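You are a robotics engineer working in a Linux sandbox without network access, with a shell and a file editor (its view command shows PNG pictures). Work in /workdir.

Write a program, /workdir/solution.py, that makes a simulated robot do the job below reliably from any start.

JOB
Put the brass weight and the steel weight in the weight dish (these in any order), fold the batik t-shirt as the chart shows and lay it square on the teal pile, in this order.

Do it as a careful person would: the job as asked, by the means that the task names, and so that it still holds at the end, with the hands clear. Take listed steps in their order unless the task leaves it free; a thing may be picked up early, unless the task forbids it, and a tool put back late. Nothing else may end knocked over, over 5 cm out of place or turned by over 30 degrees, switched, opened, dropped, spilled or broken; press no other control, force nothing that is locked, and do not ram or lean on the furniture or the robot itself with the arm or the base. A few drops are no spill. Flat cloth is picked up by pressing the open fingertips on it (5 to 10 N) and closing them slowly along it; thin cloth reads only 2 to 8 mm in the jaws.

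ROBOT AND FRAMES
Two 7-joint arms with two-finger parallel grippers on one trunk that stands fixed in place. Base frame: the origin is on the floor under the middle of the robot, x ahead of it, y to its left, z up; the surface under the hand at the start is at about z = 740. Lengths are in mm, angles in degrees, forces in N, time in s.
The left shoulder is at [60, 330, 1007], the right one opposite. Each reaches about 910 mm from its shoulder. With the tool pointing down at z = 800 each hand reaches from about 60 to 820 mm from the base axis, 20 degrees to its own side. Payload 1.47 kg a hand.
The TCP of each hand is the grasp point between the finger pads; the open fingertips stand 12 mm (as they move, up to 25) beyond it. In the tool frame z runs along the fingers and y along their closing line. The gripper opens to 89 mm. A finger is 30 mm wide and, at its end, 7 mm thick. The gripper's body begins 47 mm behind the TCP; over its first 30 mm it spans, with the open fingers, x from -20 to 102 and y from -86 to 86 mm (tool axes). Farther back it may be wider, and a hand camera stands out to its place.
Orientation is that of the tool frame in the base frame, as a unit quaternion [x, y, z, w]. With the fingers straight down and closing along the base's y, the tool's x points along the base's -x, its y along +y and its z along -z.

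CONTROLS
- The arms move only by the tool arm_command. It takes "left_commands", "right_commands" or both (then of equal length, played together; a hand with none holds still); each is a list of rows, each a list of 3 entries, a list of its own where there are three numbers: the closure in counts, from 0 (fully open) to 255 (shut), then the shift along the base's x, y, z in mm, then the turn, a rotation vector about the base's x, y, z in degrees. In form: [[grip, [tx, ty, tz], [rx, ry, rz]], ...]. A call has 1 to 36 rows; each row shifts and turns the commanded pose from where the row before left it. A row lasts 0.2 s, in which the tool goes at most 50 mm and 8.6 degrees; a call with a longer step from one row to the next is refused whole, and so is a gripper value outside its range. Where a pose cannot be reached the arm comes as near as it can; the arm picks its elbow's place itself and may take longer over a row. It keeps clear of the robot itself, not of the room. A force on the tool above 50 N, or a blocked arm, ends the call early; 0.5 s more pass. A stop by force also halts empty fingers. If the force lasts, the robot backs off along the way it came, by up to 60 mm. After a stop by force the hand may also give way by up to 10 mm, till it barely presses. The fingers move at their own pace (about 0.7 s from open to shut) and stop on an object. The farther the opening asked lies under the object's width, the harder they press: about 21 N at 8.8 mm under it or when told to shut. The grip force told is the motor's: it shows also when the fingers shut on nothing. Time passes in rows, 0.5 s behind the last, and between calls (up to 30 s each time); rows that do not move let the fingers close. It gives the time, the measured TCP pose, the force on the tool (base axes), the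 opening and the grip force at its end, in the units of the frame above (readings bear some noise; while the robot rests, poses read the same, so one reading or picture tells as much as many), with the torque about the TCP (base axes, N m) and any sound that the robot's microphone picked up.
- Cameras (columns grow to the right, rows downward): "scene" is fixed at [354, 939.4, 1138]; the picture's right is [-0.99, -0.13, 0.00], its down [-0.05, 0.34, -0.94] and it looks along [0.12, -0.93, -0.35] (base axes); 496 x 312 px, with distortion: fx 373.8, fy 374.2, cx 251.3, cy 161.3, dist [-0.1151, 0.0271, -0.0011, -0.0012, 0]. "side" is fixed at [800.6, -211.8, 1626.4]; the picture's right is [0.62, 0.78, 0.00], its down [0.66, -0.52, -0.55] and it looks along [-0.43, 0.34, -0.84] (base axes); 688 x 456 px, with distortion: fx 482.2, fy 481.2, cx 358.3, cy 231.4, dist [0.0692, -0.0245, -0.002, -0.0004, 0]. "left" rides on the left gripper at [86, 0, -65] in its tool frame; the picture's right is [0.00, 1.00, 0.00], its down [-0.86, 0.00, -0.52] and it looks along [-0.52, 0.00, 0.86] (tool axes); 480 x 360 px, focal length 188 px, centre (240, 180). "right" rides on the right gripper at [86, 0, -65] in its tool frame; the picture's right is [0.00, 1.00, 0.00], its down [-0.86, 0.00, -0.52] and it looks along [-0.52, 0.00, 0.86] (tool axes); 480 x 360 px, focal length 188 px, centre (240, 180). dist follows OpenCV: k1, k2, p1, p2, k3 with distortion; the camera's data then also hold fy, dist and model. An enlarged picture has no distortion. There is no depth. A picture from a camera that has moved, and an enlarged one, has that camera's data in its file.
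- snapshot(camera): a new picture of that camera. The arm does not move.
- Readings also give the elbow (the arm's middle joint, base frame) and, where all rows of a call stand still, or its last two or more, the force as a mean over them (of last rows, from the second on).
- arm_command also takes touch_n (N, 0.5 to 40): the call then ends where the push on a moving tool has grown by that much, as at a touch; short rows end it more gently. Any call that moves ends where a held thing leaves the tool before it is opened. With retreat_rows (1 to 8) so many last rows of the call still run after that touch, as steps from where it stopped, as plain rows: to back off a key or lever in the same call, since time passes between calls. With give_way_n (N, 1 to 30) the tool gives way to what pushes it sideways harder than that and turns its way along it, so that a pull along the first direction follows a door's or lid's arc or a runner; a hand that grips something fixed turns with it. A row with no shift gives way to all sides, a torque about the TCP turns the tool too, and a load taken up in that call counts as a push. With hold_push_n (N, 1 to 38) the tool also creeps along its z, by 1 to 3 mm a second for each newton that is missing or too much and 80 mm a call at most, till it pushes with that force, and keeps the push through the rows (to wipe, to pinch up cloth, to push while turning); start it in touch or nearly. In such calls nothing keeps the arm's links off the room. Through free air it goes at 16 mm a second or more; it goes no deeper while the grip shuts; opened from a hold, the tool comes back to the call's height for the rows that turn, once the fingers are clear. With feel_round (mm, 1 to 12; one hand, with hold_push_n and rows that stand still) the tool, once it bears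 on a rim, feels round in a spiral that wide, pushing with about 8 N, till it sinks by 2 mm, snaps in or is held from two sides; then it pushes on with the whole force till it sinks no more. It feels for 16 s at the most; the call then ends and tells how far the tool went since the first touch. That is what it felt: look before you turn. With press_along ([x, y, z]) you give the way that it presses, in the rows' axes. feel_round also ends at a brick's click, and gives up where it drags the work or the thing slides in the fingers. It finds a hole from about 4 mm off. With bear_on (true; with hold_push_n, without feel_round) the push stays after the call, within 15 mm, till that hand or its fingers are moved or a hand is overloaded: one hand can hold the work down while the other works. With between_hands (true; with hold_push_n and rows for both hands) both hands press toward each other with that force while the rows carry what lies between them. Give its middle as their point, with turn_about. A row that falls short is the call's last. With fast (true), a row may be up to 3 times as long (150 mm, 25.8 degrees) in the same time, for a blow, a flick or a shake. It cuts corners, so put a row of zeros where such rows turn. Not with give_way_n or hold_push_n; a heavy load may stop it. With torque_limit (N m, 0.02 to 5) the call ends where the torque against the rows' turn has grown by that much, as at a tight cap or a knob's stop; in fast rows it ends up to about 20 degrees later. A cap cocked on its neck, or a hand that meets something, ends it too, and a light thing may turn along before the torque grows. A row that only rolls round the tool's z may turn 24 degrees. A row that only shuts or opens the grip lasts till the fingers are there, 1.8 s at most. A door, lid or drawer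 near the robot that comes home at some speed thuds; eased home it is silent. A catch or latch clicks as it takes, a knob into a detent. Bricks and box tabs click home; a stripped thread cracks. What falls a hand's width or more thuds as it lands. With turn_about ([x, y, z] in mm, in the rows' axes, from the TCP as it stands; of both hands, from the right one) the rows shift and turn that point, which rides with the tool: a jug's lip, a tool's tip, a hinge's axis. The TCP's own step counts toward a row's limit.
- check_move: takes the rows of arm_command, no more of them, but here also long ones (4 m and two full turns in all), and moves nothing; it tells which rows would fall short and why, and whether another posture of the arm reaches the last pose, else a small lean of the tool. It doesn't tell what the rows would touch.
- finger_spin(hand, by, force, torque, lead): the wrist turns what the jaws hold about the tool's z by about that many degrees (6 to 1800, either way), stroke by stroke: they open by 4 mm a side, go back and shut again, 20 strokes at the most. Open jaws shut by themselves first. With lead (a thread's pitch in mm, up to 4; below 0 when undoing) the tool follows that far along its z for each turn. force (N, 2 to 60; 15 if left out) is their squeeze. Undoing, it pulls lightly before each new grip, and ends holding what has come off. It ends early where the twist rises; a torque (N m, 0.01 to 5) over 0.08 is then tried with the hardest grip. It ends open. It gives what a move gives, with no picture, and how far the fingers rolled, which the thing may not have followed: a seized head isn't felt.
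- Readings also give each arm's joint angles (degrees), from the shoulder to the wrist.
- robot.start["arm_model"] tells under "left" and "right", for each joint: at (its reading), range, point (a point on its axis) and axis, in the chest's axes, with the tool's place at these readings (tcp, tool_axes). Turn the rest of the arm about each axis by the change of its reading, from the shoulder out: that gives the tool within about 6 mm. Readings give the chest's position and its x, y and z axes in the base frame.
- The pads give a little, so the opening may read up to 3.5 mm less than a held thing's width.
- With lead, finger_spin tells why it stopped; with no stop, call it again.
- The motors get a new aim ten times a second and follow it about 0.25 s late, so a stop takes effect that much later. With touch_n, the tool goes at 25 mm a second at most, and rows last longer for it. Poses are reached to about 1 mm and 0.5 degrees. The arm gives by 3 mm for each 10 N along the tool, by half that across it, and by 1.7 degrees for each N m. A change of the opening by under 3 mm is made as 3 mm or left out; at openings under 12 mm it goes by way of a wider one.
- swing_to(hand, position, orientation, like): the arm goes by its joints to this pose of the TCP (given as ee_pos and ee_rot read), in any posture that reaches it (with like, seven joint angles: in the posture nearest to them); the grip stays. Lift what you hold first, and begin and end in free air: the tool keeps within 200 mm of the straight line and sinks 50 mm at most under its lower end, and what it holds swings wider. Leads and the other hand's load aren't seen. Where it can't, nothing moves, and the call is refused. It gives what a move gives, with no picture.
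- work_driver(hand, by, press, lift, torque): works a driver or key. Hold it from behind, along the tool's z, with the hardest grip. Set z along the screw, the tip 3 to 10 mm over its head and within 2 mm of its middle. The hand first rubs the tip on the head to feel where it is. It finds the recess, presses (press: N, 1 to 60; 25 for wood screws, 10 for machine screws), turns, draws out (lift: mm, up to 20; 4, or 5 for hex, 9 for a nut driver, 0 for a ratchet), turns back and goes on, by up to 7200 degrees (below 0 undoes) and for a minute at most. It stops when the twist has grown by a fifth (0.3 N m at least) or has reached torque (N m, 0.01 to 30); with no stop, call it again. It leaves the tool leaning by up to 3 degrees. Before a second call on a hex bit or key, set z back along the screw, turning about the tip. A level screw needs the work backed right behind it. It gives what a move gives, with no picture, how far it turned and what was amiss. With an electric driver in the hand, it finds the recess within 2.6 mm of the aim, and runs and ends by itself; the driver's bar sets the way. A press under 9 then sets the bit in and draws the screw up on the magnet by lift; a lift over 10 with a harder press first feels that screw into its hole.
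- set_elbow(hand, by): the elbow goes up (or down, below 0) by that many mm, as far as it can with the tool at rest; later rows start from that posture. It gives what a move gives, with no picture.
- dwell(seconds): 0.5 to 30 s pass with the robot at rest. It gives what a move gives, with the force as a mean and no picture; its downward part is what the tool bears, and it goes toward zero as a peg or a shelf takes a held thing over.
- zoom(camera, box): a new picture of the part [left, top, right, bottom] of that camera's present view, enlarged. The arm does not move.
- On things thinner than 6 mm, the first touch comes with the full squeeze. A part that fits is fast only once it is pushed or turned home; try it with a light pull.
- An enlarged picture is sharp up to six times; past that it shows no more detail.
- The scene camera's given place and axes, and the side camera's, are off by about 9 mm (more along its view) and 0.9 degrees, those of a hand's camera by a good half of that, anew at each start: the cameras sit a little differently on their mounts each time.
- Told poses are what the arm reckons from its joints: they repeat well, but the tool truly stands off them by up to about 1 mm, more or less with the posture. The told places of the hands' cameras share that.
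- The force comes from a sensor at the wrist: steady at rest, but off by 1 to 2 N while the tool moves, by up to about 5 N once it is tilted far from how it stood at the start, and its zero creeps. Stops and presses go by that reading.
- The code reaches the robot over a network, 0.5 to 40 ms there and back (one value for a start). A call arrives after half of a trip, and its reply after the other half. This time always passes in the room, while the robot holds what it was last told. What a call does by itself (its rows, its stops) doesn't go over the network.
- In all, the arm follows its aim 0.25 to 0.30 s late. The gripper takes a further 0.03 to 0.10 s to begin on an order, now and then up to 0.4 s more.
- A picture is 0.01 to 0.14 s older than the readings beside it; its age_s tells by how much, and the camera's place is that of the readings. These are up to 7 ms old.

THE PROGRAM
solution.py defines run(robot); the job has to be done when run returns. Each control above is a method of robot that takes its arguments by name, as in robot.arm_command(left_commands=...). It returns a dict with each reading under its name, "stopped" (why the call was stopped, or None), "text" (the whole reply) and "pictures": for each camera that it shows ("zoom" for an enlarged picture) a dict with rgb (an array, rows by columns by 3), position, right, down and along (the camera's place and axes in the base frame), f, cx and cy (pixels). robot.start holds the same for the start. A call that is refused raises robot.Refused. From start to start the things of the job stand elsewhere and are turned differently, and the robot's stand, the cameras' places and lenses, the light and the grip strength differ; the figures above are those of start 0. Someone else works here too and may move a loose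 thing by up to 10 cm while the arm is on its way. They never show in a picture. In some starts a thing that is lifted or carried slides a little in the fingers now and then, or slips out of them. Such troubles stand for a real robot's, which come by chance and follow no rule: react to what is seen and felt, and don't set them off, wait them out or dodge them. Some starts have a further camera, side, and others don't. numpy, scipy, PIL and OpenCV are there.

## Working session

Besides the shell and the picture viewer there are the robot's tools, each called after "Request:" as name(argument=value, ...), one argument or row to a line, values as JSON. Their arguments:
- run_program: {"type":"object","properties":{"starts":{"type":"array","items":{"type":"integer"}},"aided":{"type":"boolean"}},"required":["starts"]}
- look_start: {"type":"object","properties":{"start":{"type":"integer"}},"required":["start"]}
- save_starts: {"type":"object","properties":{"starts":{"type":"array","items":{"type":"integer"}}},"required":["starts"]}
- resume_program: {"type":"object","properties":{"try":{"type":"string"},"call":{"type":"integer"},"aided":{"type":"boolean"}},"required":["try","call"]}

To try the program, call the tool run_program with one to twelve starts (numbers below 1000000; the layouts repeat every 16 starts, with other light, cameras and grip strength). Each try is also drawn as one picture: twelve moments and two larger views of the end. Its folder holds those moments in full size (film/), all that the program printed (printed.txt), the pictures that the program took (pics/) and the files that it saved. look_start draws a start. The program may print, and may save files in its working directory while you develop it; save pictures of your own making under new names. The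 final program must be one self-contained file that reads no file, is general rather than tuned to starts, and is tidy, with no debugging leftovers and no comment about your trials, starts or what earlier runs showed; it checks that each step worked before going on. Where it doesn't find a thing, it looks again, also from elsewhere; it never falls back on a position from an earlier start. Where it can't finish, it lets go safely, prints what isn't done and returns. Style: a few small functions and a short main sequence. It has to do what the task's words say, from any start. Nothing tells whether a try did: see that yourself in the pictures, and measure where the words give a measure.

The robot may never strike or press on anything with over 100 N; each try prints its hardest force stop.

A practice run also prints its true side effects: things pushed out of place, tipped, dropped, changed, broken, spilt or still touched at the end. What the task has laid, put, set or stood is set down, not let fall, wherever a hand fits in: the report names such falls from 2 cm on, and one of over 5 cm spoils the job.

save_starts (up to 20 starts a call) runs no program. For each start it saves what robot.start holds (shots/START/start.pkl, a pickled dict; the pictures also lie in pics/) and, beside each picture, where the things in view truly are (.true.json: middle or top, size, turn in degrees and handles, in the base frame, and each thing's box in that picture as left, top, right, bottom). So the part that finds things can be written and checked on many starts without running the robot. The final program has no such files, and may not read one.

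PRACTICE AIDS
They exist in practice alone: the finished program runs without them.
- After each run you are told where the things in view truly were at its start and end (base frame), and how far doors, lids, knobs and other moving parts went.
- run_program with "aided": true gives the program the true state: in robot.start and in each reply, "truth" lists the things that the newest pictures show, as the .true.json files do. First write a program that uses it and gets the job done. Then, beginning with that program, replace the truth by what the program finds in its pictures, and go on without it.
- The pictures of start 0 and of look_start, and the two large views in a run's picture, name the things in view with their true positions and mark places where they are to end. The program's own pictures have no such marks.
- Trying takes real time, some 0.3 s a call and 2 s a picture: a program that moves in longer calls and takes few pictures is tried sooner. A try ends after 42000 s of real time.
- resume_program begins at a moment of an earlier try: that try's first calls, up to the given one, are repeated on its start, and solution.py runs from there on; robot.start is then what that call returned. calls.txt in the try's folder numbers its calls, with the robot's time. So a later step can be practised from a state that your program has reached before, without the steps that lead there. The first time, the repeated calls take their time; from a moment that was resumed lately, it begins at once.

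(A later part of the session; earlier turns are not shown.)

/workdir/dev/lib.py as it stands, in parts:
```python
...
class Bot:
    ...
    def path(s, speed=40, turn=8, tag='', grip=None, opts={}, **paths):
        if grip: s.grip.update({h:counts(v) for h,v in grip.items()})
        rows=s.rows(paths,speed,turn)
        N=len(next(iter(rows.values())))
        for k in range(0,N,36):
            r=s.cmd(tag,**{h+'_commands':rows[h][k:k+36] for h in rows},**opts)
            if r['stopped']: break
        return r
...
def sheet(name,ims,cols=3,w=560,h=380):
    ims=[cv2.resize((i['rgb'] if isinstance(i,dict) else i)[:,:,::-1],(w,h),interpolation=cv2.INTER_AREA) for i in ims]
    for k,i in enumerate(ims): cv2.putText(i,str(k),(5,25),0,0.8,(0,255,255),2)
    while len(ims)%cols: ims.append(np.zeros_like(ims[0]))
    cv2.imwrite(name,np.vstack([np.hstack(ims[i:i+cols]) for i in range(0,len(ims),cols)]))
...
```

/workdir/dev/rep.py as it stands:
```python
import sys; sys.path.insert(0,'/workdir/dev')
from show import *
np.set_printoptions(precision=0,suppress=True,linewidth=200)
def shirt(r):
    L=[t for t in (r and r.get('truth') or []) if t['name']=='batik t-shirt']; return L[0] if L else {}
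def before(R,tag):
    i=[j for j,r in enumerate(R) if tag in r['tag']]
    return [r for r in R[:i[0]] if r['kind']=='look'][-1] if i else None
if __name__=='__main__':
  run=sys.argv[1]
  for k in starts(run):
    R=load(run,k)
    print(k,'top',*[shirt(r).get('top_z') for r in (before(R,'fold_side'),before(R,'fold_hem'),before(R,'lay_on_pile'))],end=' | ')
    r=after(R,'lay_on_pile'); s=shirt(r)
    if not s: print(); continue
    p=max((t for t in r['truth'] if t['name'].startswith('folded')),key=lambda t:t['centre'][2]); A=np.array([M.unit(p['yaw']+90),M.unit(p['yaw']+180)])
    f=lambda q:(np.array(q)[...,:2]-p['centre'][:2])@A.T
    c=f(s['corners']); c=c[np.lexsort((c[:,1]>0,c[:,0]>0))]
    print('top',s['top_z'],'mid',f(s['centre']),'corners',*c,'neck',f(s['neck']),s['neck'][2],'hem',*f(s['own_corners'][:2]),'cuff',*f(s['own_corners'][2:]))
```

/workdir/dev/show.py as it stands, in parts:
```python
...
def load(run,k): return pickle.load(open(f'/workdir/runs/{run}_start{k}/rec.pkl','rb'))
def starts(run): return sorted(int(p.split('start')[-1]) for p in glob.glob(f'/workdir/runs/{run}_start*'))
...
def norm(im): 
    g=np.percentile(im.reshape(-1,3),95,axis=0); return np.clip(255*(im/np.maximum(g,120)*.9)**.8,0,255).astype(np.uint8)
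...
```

View /tmp/c.png

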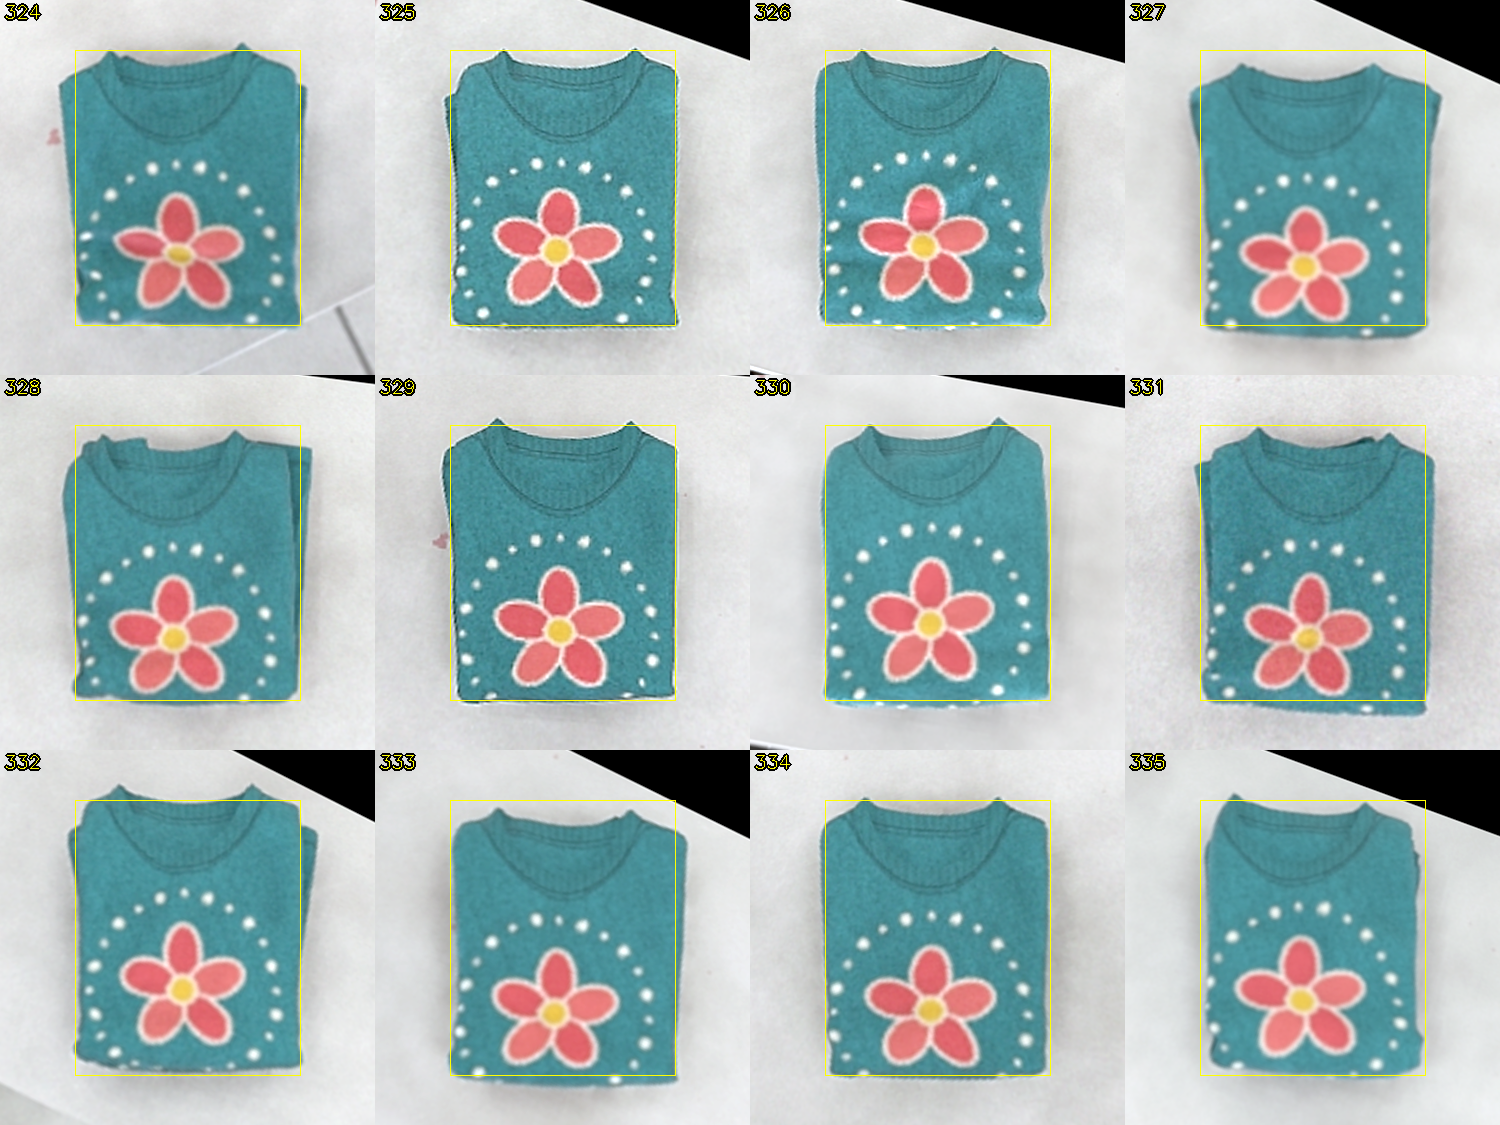

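```bash
cd /workdir; python - <<'E'
import sys; sys.path.insert(0,'/workdir/dev')
from rep import *
ims=[];lab=[]
for k in starts('023'):
    R=load('023',k); r=[r for r in R if r['tag'].endswith('done')][-1]; ims.append(norm(r['pic']['rgb'])); lab.append(k)
sheet('/tmp/d.png',ims,lab,3,(560,392))
E
```

```text
(no output)
```

View /tmp/d.png

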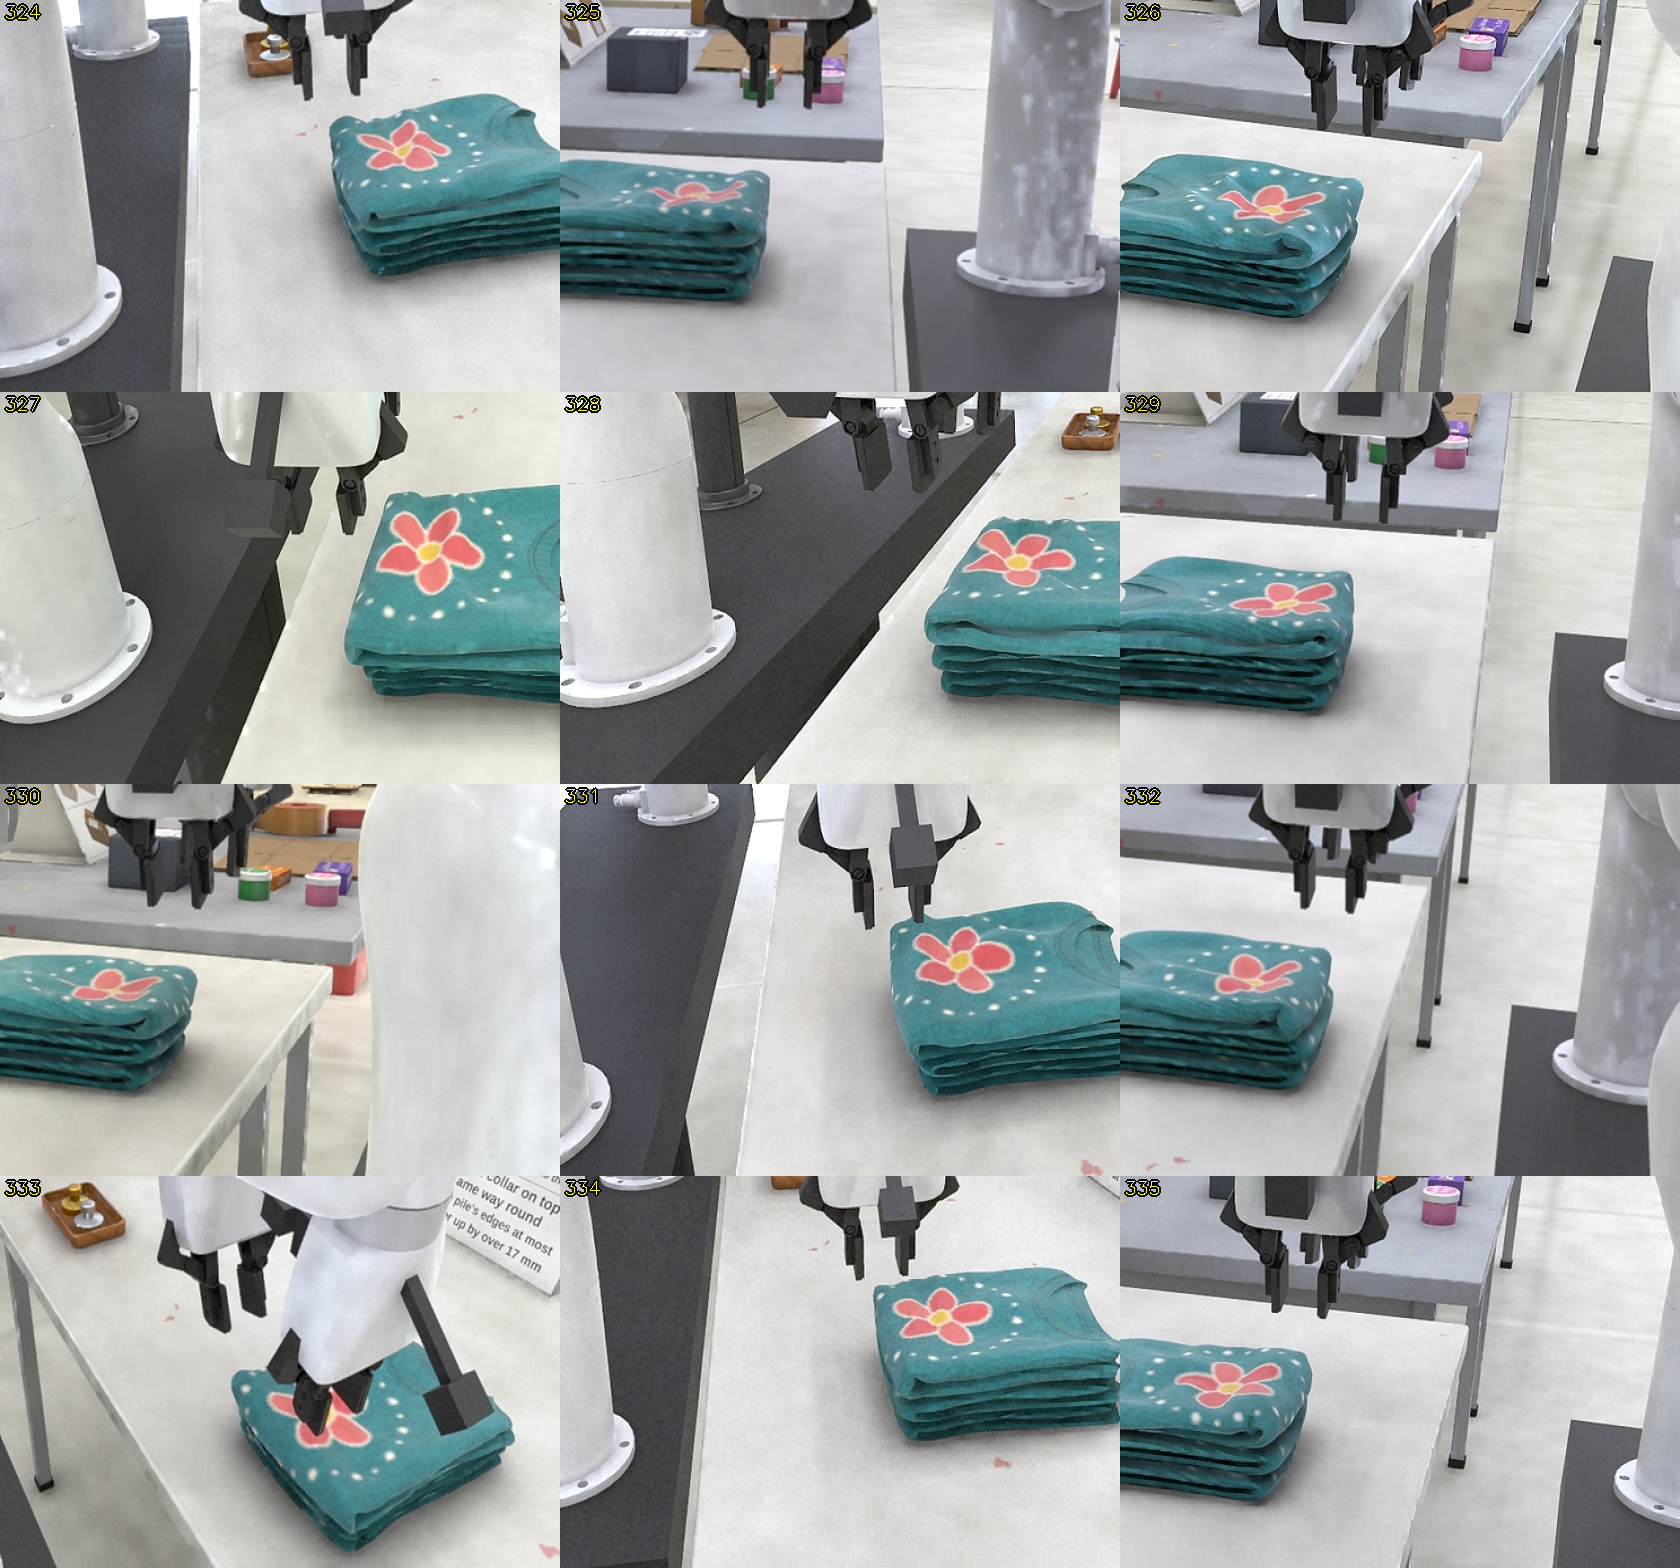

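View /tmp/a.png

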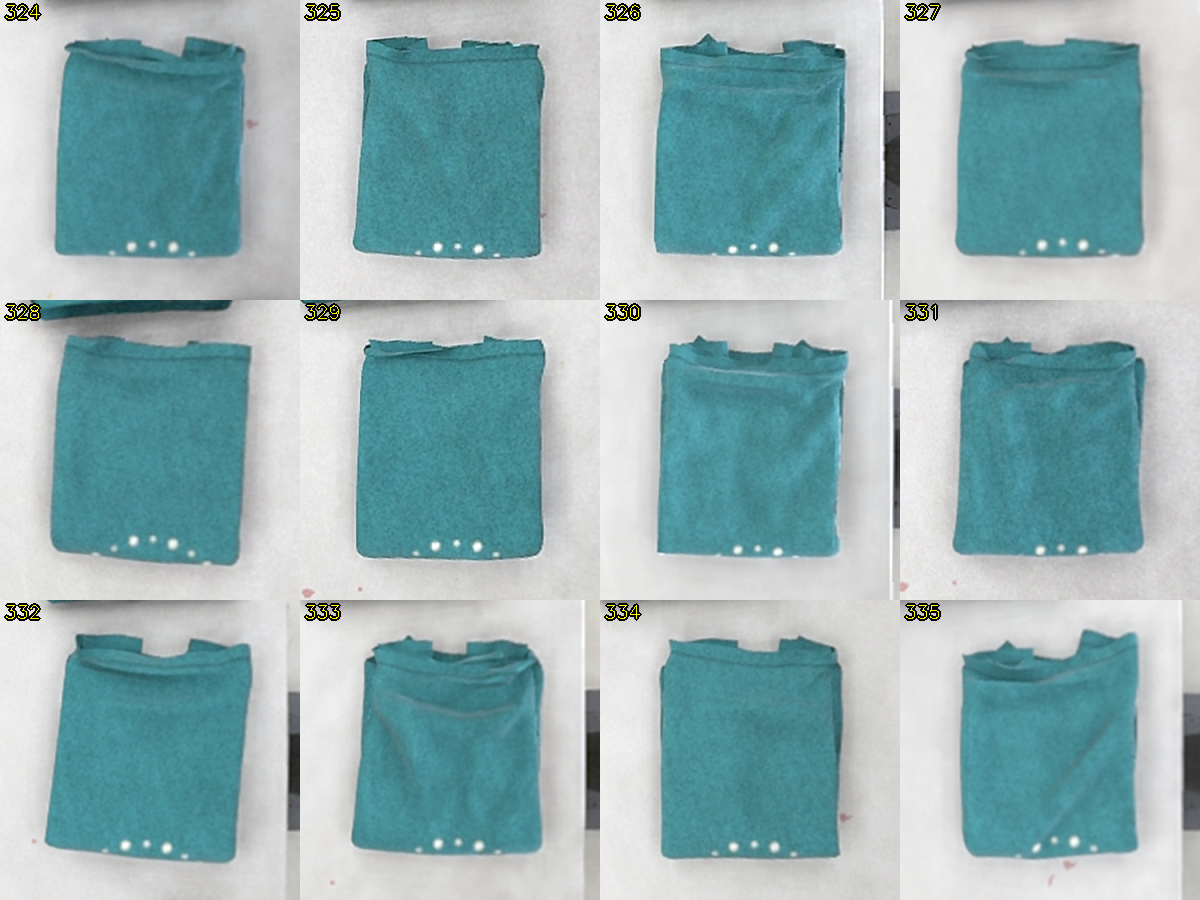

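```bash
cd /workdir; wc -l dev/main.py; sed -n 1,420p dev/main.py
```

```text
786 dev/main.py
"""Puts both weights in the dish, folds the t-shirt as the chart shows and lays it on the pile.

A pose is [x, y, z of the fingertips, yaw, lean toward x, lean toward y]. At yaw 180 the fingers
close along y and the hand's camera is on the far side. Shirt measures are u (from the hem toward
the collar) and v (to the left of that).
"""
from collections import namedtuple
from contextlib import contextmanager, suppress

import cv2
import numpy as np
from scipy import ndimage
from scipy.interpolate import CubicHermiteSpline
from scipy.optimize import least_squares
from scipy.spatial.transform import Rotation

HANDS = ('left', 'right')
SIDE = {'left': 1, 'right': -1}
SHOULDER = {hand: np.array([60, 330 * SIDE[hand], 1007.0]) for hand in HANDS}
TIP = 25.0                  # nearly shut fingertips beyond the TCP
CAMERA_AHEAD = 86.0
SHUT, STILL = 255, [0, 0, 0]
TABLE = 740.0
PILE_TOP = TABLE + 42
CHART_SIZE, CHART_TOLERANCE = np.array([220, 180]), 17
FOLD_WIDTH = 176.0          # between the side folds, which bulge to the chart's width
SHARED_Y = -280.0           # how far to the right both hands can work side by side
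MAP_ORIGIN, MAP_SIZE = np.array([100, -850]), (850, 1450)

# How the cloth lies: its heading, its length and width, its outline's height and the height to look from.
Stage = namedtuple('Stage', 'heading size level eye convex', defaults=[False])
SPREAD = Stage(0, (450, 505), TABLE + 2, 1110)
TURNED = Stage(-90, (450, 342), TABLE + 4, 1060)
STRIP = Stage(-90, (450, 190), TABLE + 6, 960)
PACKET = Stage(-90, (225, 192), TABLE + 10, 960)
PILE = Stage(0, CHART_SIZE, PILE_TOP - 10, 990, True)
STACK = Stage(0, CHART_SIZE, PILE_TOP + 15, 1020, True)

K = dict(op=60, off=7, slide=0.6, steps=11, spread=3, fend=-5, short=44, D=0, force=7, tilt=8, pat=12, gap=56, leans=(16, 10), zend=18, ro=30, up=8, first=0, hup=0)


class Failed(Exception):
    """A step did not work."""


def unit(angle):
    return np.array([np.cos(np.radians(angle)), np.sin(np.radians(angle))])


# ---------------------------------------------------------------- seeing

class View:
    """A hand camera's picture, with the camera's pose corrected for its mounting error."""

    def __init__(self, picture, error, shut=False):
        self.picture = picture
        self.clear = np.zeros(picture['rgb'].shape[:2], np.float32)     # what the fingers do not hide
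        self.clear[:215] = 1
        self.clear[:260, np.r_[:180, 300:480] if shut else np.r_[172:308]] = 1
        axes = np.array([picture[k] for k in ('right', 'down', 'along')], float).T
        self.position = picture['position'] + axes @ error[:3]
        lens = [[picture['f'], 0, picture['cx'] - 0.5], [0, picture['f'], picture['cy'] - 0.5], [0, 0, 1]]
        self.projection = lens @ (axes @ Rotation.from_rotvec(error[3:], degrees=True).as_matrix()).T

    def pixel(self, point):
        p = self.projection @ (point - self.position)
        return p[:2] / p[2]

    def point(self, pixel, z):
        ray = np.linalg.solve(self.projection, np.r_[pixel, 1])
        return (self.position + ray * (z - self.position[2]) / ray[2])[:2]

    def map(self, z):
        """The level z from above (1 mm a pixel, columns along x) in log colours, and where it is seen."""
        rgb = np.log(self.picture['rgb'].astype(np.float32) + 8)
        light = rgb.min(axis=2)[:200]
        rgb -= np.median(rgb[:200][light >= np.percentile(light, 90)], axis=0)
        plane = self.projection @ np.c_[np.eye(3)[:, :2], np.r_[MAP_ORIGIN, z] - self.position]
        image, seen = (cv2.warpPerspective(a, plane, MAP_SIZE, flags=cv2.INTER_LINEAR | cv2.WARP_INVERSE_MAP)
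                       for a in (rgb, self.clear))
        return cv2.GaussianBlur(image, (0, 0), 1.2), cv2.erode(seen, np.ones((7, 7))) > 0.999

    def blobs(self, colour, z, least):
        """The filled patches of a colour that are larger than least (mm2), each with whether it is seen whole."""
        image, seen = self.map(z)
        r, g, b = cv2.split(image)
        mask = {'red': (r - g > 0.45) & (g - b < 0.25),
                'teal': (g - r > 0.25) & (b - r > 0.15),
                'white': (g - r < 0.25) & (r > -0.8),
                'wood': (r - g > 0.25) & (r - b > 0.45) & (r - g > 0.8 * (g - b))}[colour] & seen
        labels, _ = ndimage.label(mask)
        areas = np.bincount(labels[mask], minlength=1)
        patches = [ndimage.binary_fill_holes(labels == k) for k in np.argsort(-areas) if areas[k] > least]
        return [(patch, seen[grown(patch, 2)].all()) for patch in patches]

    def rings(self, z, radius):
        """How much of a circle of this radius stands out round each place of the map (1 at most)."""
        image, seen = self.map(z)
        gx, gy = cv2.Sobel(image, -1, 1, 0) / 8, cv2.Sobel(image, -1, 0, 1) / 8
        weight = seen / ((gx * gx + gy * gy).sum(2) + 0.03 ** 2)
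        y, x = np.mgrid[-radius - 5:radius + 6, -radius - 5:radius + 6]
        ring = np.exp(-((np.hypot(x, y) - radius) / 2) ** 2)
        ring, angle = ring / ring.sum(), 2 * np.arctan2(y, x)
        return (cv2.filter2D((gx * gx - gy * gy).sum(2) * weight, -1, ring * np.cos(angle))
                + cv2.filter2D(2 * (gx * gy).sum(2) * weight, -1, ring * np.sin(angle)))


def grown(mask, by):
    return cv2.dilate(mask.astype(np.uint8), np.ones((2 * by + 1, 2 * by + 1))) > 0


def points_of(mask):
    return np.argwhere(mask)[:, ::-1] + MAP_ORIGIN


def hull(mask):
    outline = cv2.convexHull(cv2.findNonZero(mask.astype(np.uint8)))
    return cv2.fillConvexPoly(np.zeros(mask.shape, np.uint8), outline, 1) > 0


def span(values):
    """The ends of an evenly filled range, unmoved by a few strays."""
    if len(values) == 0:
        raise Failed('the cloth does not have the shape that it should')
    low, high = np.percentile(values, [5, 95])
    return np.array([low, high]) + np.array([-1, 1]) * (high - low) / 18


class Shape:
    """A flat thing in a frame that is square with its edges, with u nearest to the given heading."""

    def __init__(self, mask, heading):
        smooth = cv2.GaussianBlur(mask.astype(np.float32), (0, 0), 5)
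        normals = cv2.Sobel(smooth, -1, 1, 0) + 1j * cv2.Sobel(smooth, -1, 0, 1)
        off = np.angle(normals[abs(normals) > 0.2], deg=True) - heading
        turns = np.arange(-45, 45, 0.25)
        votes = [np.exp(-(((off - turn + 45) % 90 - 45) / 5) ** 2).sum() for turn in turns]
        self.heading = heading + turns[np.argmax(votes)]
        self.axes = np.array([unit(self.heading), unit(self.heading + 90)])
        self.points = points_of(mask)
        self.u, self.v = self.axes @ self.points.T
        self.middle = self.at(span(self.u).mean(), span(self.v).mean())
        self.size = np.array([np.ptp(self.u), np.ptp(self.v)])

    def at(self, u, v):
        return np.array([u, v]) @ self.axes

    def sides(self, u, half=15):
        return span(self.v[abs(self.u - u) < half])

    def ends(self, v, half=8):
        return span(self.u[abs(self.v - v) < half])

    def fits(self, size, within=40):
        return (abs(self.size - size) < within).all()


def flower_in(view, z=TABLE + 4):
    """The middle of the five petals on the largest piece of cloth in view."""
    cloth = view.blobs('teal', z, 15000)
    petals = [points_of(patch).mean(0) for patch, whole in view.blobs('red', z, 150)
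              if whole and cloth and cloth[0][0][patch].all()]
    return np.mean(petals, axis=0) if len(petals) == 5 else None


def weights_in(view):
    """The places where a round foot with a knob above it stands."""
    score = (view.rings(TABLE + 11, 22) + view.rings(TABLE + 33, 11)) / 2
    cloths = [hull(patch) for patch, _ in view.blobs('teal', TABLE + 11, 2000)]
    for petal, _ in view.blobs('red', TABLE + 11, 100):
        if any(cloth[petal].any() for cloth in cloths):
            score[grown(petal, 20)] = 0
    peaks = (score == cv2.dilate(score, np.ones((41, 41)))) & (score > 0.45)
    return list(points_of(peaks)[np.argsort(-score[peaks])].astype(float))


def dish_in(view):
    for patch, whole in view.blobs('wood', TABLE + 20, 3000):
        for dish in (Shape(hull(patch), heading) for heading in (90, 0)):
            if whole and dish.fits((140, 85), 22):
                return dish
    return None


def cloth_in(view, near, stage):
    """The piece of teal cloth that lies at this place, if all of it is seen."""
    for patch, whole in view.blobs('teal', stage.level, 15000):
        if whole and np.linalg.norm(points_of(patch).mean(0) - near) < 160:
            return Shape(hull(patch) if stage.convex else patch, stage.heading)
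    return None


# ---------------------------------------------------------------- moving

def pose(xy, z, yaw=180, lean=(0, 0)):
    return np.array([*xy, z, yaw, *lean], float)


def shifted(poses, xy=(0, 0), z=0):
    return {hand: p + pose(xy, z, 0) for hand, p in poses.items()}


def rotation(p):
    return Rotation.from_rotvec([p[5], -p[4], 0], degrees=True) * Rotation.from_euler('yz', [180, p[3]], degrees=True)


def tcp(p):
    return p[:3] - TIP * rotation(p).apply([0, 0, 1])


def bearing(hand, p):
    return np.degrees(np.arctan2(*(p[:2] - SHOULDER[hand][:2])[::-1]))


def distance(hand, xy):
    return np.linalg.norm(xy - SHOULDER[hand][:2])


def reachable(hand, p, way=None):
    """The pose with the fingers leant away from the shoulder as far as the arm's length demands."""
    p = p.copy()
    for _ in range(60):
        axis = rotation(p).apply([0, 0, 1])
        wrist = p[:3] - 272 * axis - SHOULDER[hand]
        if np.hypot(wrist @ axis, np.linalg.norm(np.cross(wrist, axis)) - 76) < 632:
            break
        p[4:] += unit(bearing(hand, p) if way is None else way)
    return p


def elbow_up(model, hand, p):
    """The joint angles that reach the pose with the arm in an upright plane."""
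    def miss(angles):
        place, turn = np.array(model['tcp'], float), Rotation.from_matrix(np.transpose(model['tool_axes']))
        for axis, point, change in reversed(list(zip(model['axis'], model['point'], angles - model['at']))):
            joint = Rotation.from_rotvec(np.multiply(axis, change), degrees=True)
            place, turn = point + joint.apply(place - point), joint * turn
        place[2] += SHOULDER[hand][2]
        return np.r_[place - tcp(p), 5 * (turn * rotation(p).inv()).as_rotvec(degrees=True), 0.2 * angles[2]]
    swivel = -SIDE[hand] * bearing(hand, p)
    return least_squares(miss, [swivel, 10, 0, 100, 0, 80, swivel - SIDE[hand] * (180 - p[3])]).x


def counts(opening):
    return int(round(SHUT * (1 - opening / 89)))


class Arms:
    """The two arms and their cameras. Poses go in as {hand: pose}."""

    def __init__(self, robot):
        self.robot = robot
        self.state = robot.start
        self.closure = {hand: 0 for hand in HANDS}
        self.camera_error = {hand: np.zeros(6) for hand in HANDS}
        self.trail = []

    def pose(self, hand):
        turn = Rotation.from_quat(self.state[hand + '_ee_rot'])
        axis = turn.apply([0, 0, 1])
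        slant = max(np.hypot(*axis[:2]), 1e-9)
        tip = self.state[hand + '_ee_pos'] + TIP * axis
        p = pose(tip[:2], tip[2], 0, axis[:2] / slant * np.degrees(np.arctan2(slant, -axis[2])))
        yaw = -(rotation(p).inv() * turn).as_rotvec(degrees=True)[2]
        wound = bearing(hand, p) + 180 + SIDE[hand] * self.state[hand + '_joint angles'][6]
        p[3] = yaw + 360 * round((wound - yaw) / 360)
        return p

    def poses(self, hands):
        return {hand: self.pose(hand) for hand in hands}

    def miss(self, poses):
        return max(np.linalg.norm((self.pose(hand) - p)[:3]) for hand, p in poses.items())

    def opening(self, hand):
        return self.state[hand + '_opening']

    def command(self, rows, **options):
        try:
            self.state = self.robot.arm_command(**{hand + '_commands': rows[hand] for hand in rows}, **options)
        except self.robot.Refused as why:
            raise Failed(why) from None
        stop = self.state['stopped'] or ''
        holding = any(self.closure[hand] == SHUT for hand in rows)
        if stop and (holding if 'left the tool' in stop else 'touch_n' not in options):
            raise Failed(stop)

    def move(self, *waypoints, step=45, **options):
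        """Takes the hands through the waypoints by at most step mm a row."""
        self.trail += waypoints
        last = self.poses(waypoints[0])
        rows = {hand: [] for hand in last}
        for goal in waypoints:
            count = int(max(max(np.linalg.norm(tcp(goal[hand]) - tcp(last[hand])) / step,
                                np.linalg.norm((goal[hand] - last[hand])[3:]) / 7.5) for hand in last)) + 1
            for hand in last:
                way = np.linspace(last[hand], goal[hand], count + 1)
                rows[hand] += [[self.closure[hand], (tcp(b) - tcp(a)).tolist(),
                                (rotation(b) * rotation(a).inv()).as_rotvec(degrees=True).tolist()]
                               for a, b in zip(way, way[1:])]
            last = goal
        for first in range(0, max(map(len, rows.values())), 36):
            self.command({hand: rows[hand][first:first + 36] for hand in rows}, **options)

    def retrace(self):
        """Goes back to where the trail begins, the way the hands came."""
        reached = np.argmin([self.miss(poses) for poses in self.trail])
        with suppress(Failed):
            self.move(*self.trail[max(reached - 1, 0)::-1], step=30)

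    def rise(self, hands, by):
        self.move({hand: reachable(hand, p) for hand, p in shifted(self.poses(hands), z=by).items()}, step=20)

    def swing(self, hand, p):
        """Goes through free air to the pose and ends with the elbow up."""
        like = elbow_up(self.robot.start['arm_model'][hand], hand, p)
        try:
            self.state = self.robot.swing_to(hand=hand, position=tcp(p).tolist(),
                                             orientation=rotation(p).as_quat().tolist(), like=like.tolist())
        except self.robot.Refused:
            self.move({hand: p})

    def grip(self, hands, opening):
        self.closure.update({hand: counts(opening) for hand in hands})
        self.command({hand: [[self.closure[hand], STILL, STILL]] for hand in hands})

    def let_go(self):
        """Opens the hands and lifts them clear."""
        with suppress(Failed):
            self.grip(HANDS, 45)
            for hand in HANDS:
                self.rise([hand], max(0, 880 - self.pose(hand)[2]))

    def park(self, hand):
        rest = pose((340, 480 * SIDE[hand]), 960)
        if self.miss({hand: rest}) > 20:
            self.swing(hand, rest)

    def view(self, hand):
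        picture = self.robot.snapshot(camera=hand)['pictures'][hand]
        return View(picture, self.camera_error[hand], self.closure[hand] == SHUT)

    def look(self, hand, p):
        """A picture from this pose, with the other hand out of the way."""
        self.park('left' if hand == 'right' else 'right')
        self.closure[hand] = 0
        self.move({hand: reachable(hand, p)})
        return self.view(hand)

    def look_at(self, xy, z, hand=None, lean=0):
        """A picture from the height z with this place amid its clear part; at lean 15 it is from straight above."""
        hand = hand or min(HANDS, key=lambda h: distance(h, xy))
        p = pose(xy, z, 180, (lean, 0))
        for _ in range(3):
            camera, ray = rotation(reachable(hand, p)).apply([[CAMERA_AHEAD, 0, -90], [-0.27, 0, 1]])
            p[:2] = xy - (camera + ray * (TABLE - z - camera[2]) / ray[2])[:2]
        return self.look(hand, p)

    def find(self, name, finder, xy, z, hand=None, lean=0):
        """Looks at a place, then round it from higher up, till the finder sees its thing."""
        for shift in ([0, 0], [0, 0], [-70, 0], [70, 0], [0, -150], [0, 150]):
            found = finder(self.look_at(np.add(xy, shift), z, hand, lean))
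            if found is not None:
                return found
            z = np.clip(z + 50, 1060, 1110)
        raise Failed(f'cannot find {name}')


def calibrate(arms, hand, flower):
    """Finds the camera's mounting error from pictures of the flower at several turns and heights."""
    sightings = []
    for turn, z, behind, aside in ((0, 1020, 110, 0), (0, 900, 40, 110), (0, 900, 110, -40), (90, 900, 130, -70),
                                   (90, 1000, 30, 60), (-70, 900, 30, 80), (-70, 1000, 90, -20)):
        ahead = turn * SIDE[hand]
        place = flower + (behind - CAMERA_AHEAD) * unit(ahead) + aside * SIDE[hand] * unit(ahead + 90)
        view = arms.look(hand, pose(place, z, 180 + ahead))
        seen = flower_in(view)
        if seen is not None:
            sightings.append((view.picture, view.pixel(np.r_[seen, TABLE + 4])))
    if len(sightings) < 4:
        raise Failed('cannot see the flower to set the cameras by')

    def misfit(x):
        gaps = [View(picture, x[:6]).point(pixel, TABLE + 4) - x[6:] for picture, pixel in sightings]
        return np.r_[np.ravel(gaps) / 0.7, x[:3] / 4, x[3:6] / 0.4]
    fit = least_squares(misfit, np.r_[np.zeros(6), flower], loss='soft_l1', f_scale=2)
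    arms.camera_error[hand] = fit.x[:6]
    return fit.x[6:]


def get_ready(arms):
    """Finds the flower on the spread shirt, sets both cameras by it and gives its place."""
    for hand in HANDS:
        arms.park(hand)
    flower = arms.find('the t-shirt', flower_in, np.array([560, -50]), 1060, 'right', 15)
    for hand in HANDS:
        flower = calibrate(arms, hand, flower)
    return flower


# ---------------------------------------------------------------- the weights

def in_dish(dish, xy):
    return (abs(dish.axes @ (xy - dish.middle)) < [50, 25]).all()


def loose_weights(arms, dish, flower, z):
    """The weights that stand outside the dish, the nearest to it first."""
    found = []
    for hand in HANDS:
        for xy in weights_in(arms.look_at(flower + [-170, 190 * SIDE[hand]], z, hand)):
            if not in_dish(dish, xy) and all(np.linalg.norm(xy - known) > 30 for known in found):
                found.append(xy)
    return sorted(found, key=lambda xy: np.linalg.norm(xy - dish.middle))


def take_weight(arms, hand, near, dish):
    """Looks at a weight closely and grips its knob."""
    def nearest(view):
        return min((xy for xy in weights_in(view) if not in_dish(dish, xy) and np.linalg.norm(xy - near) < 130),
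```

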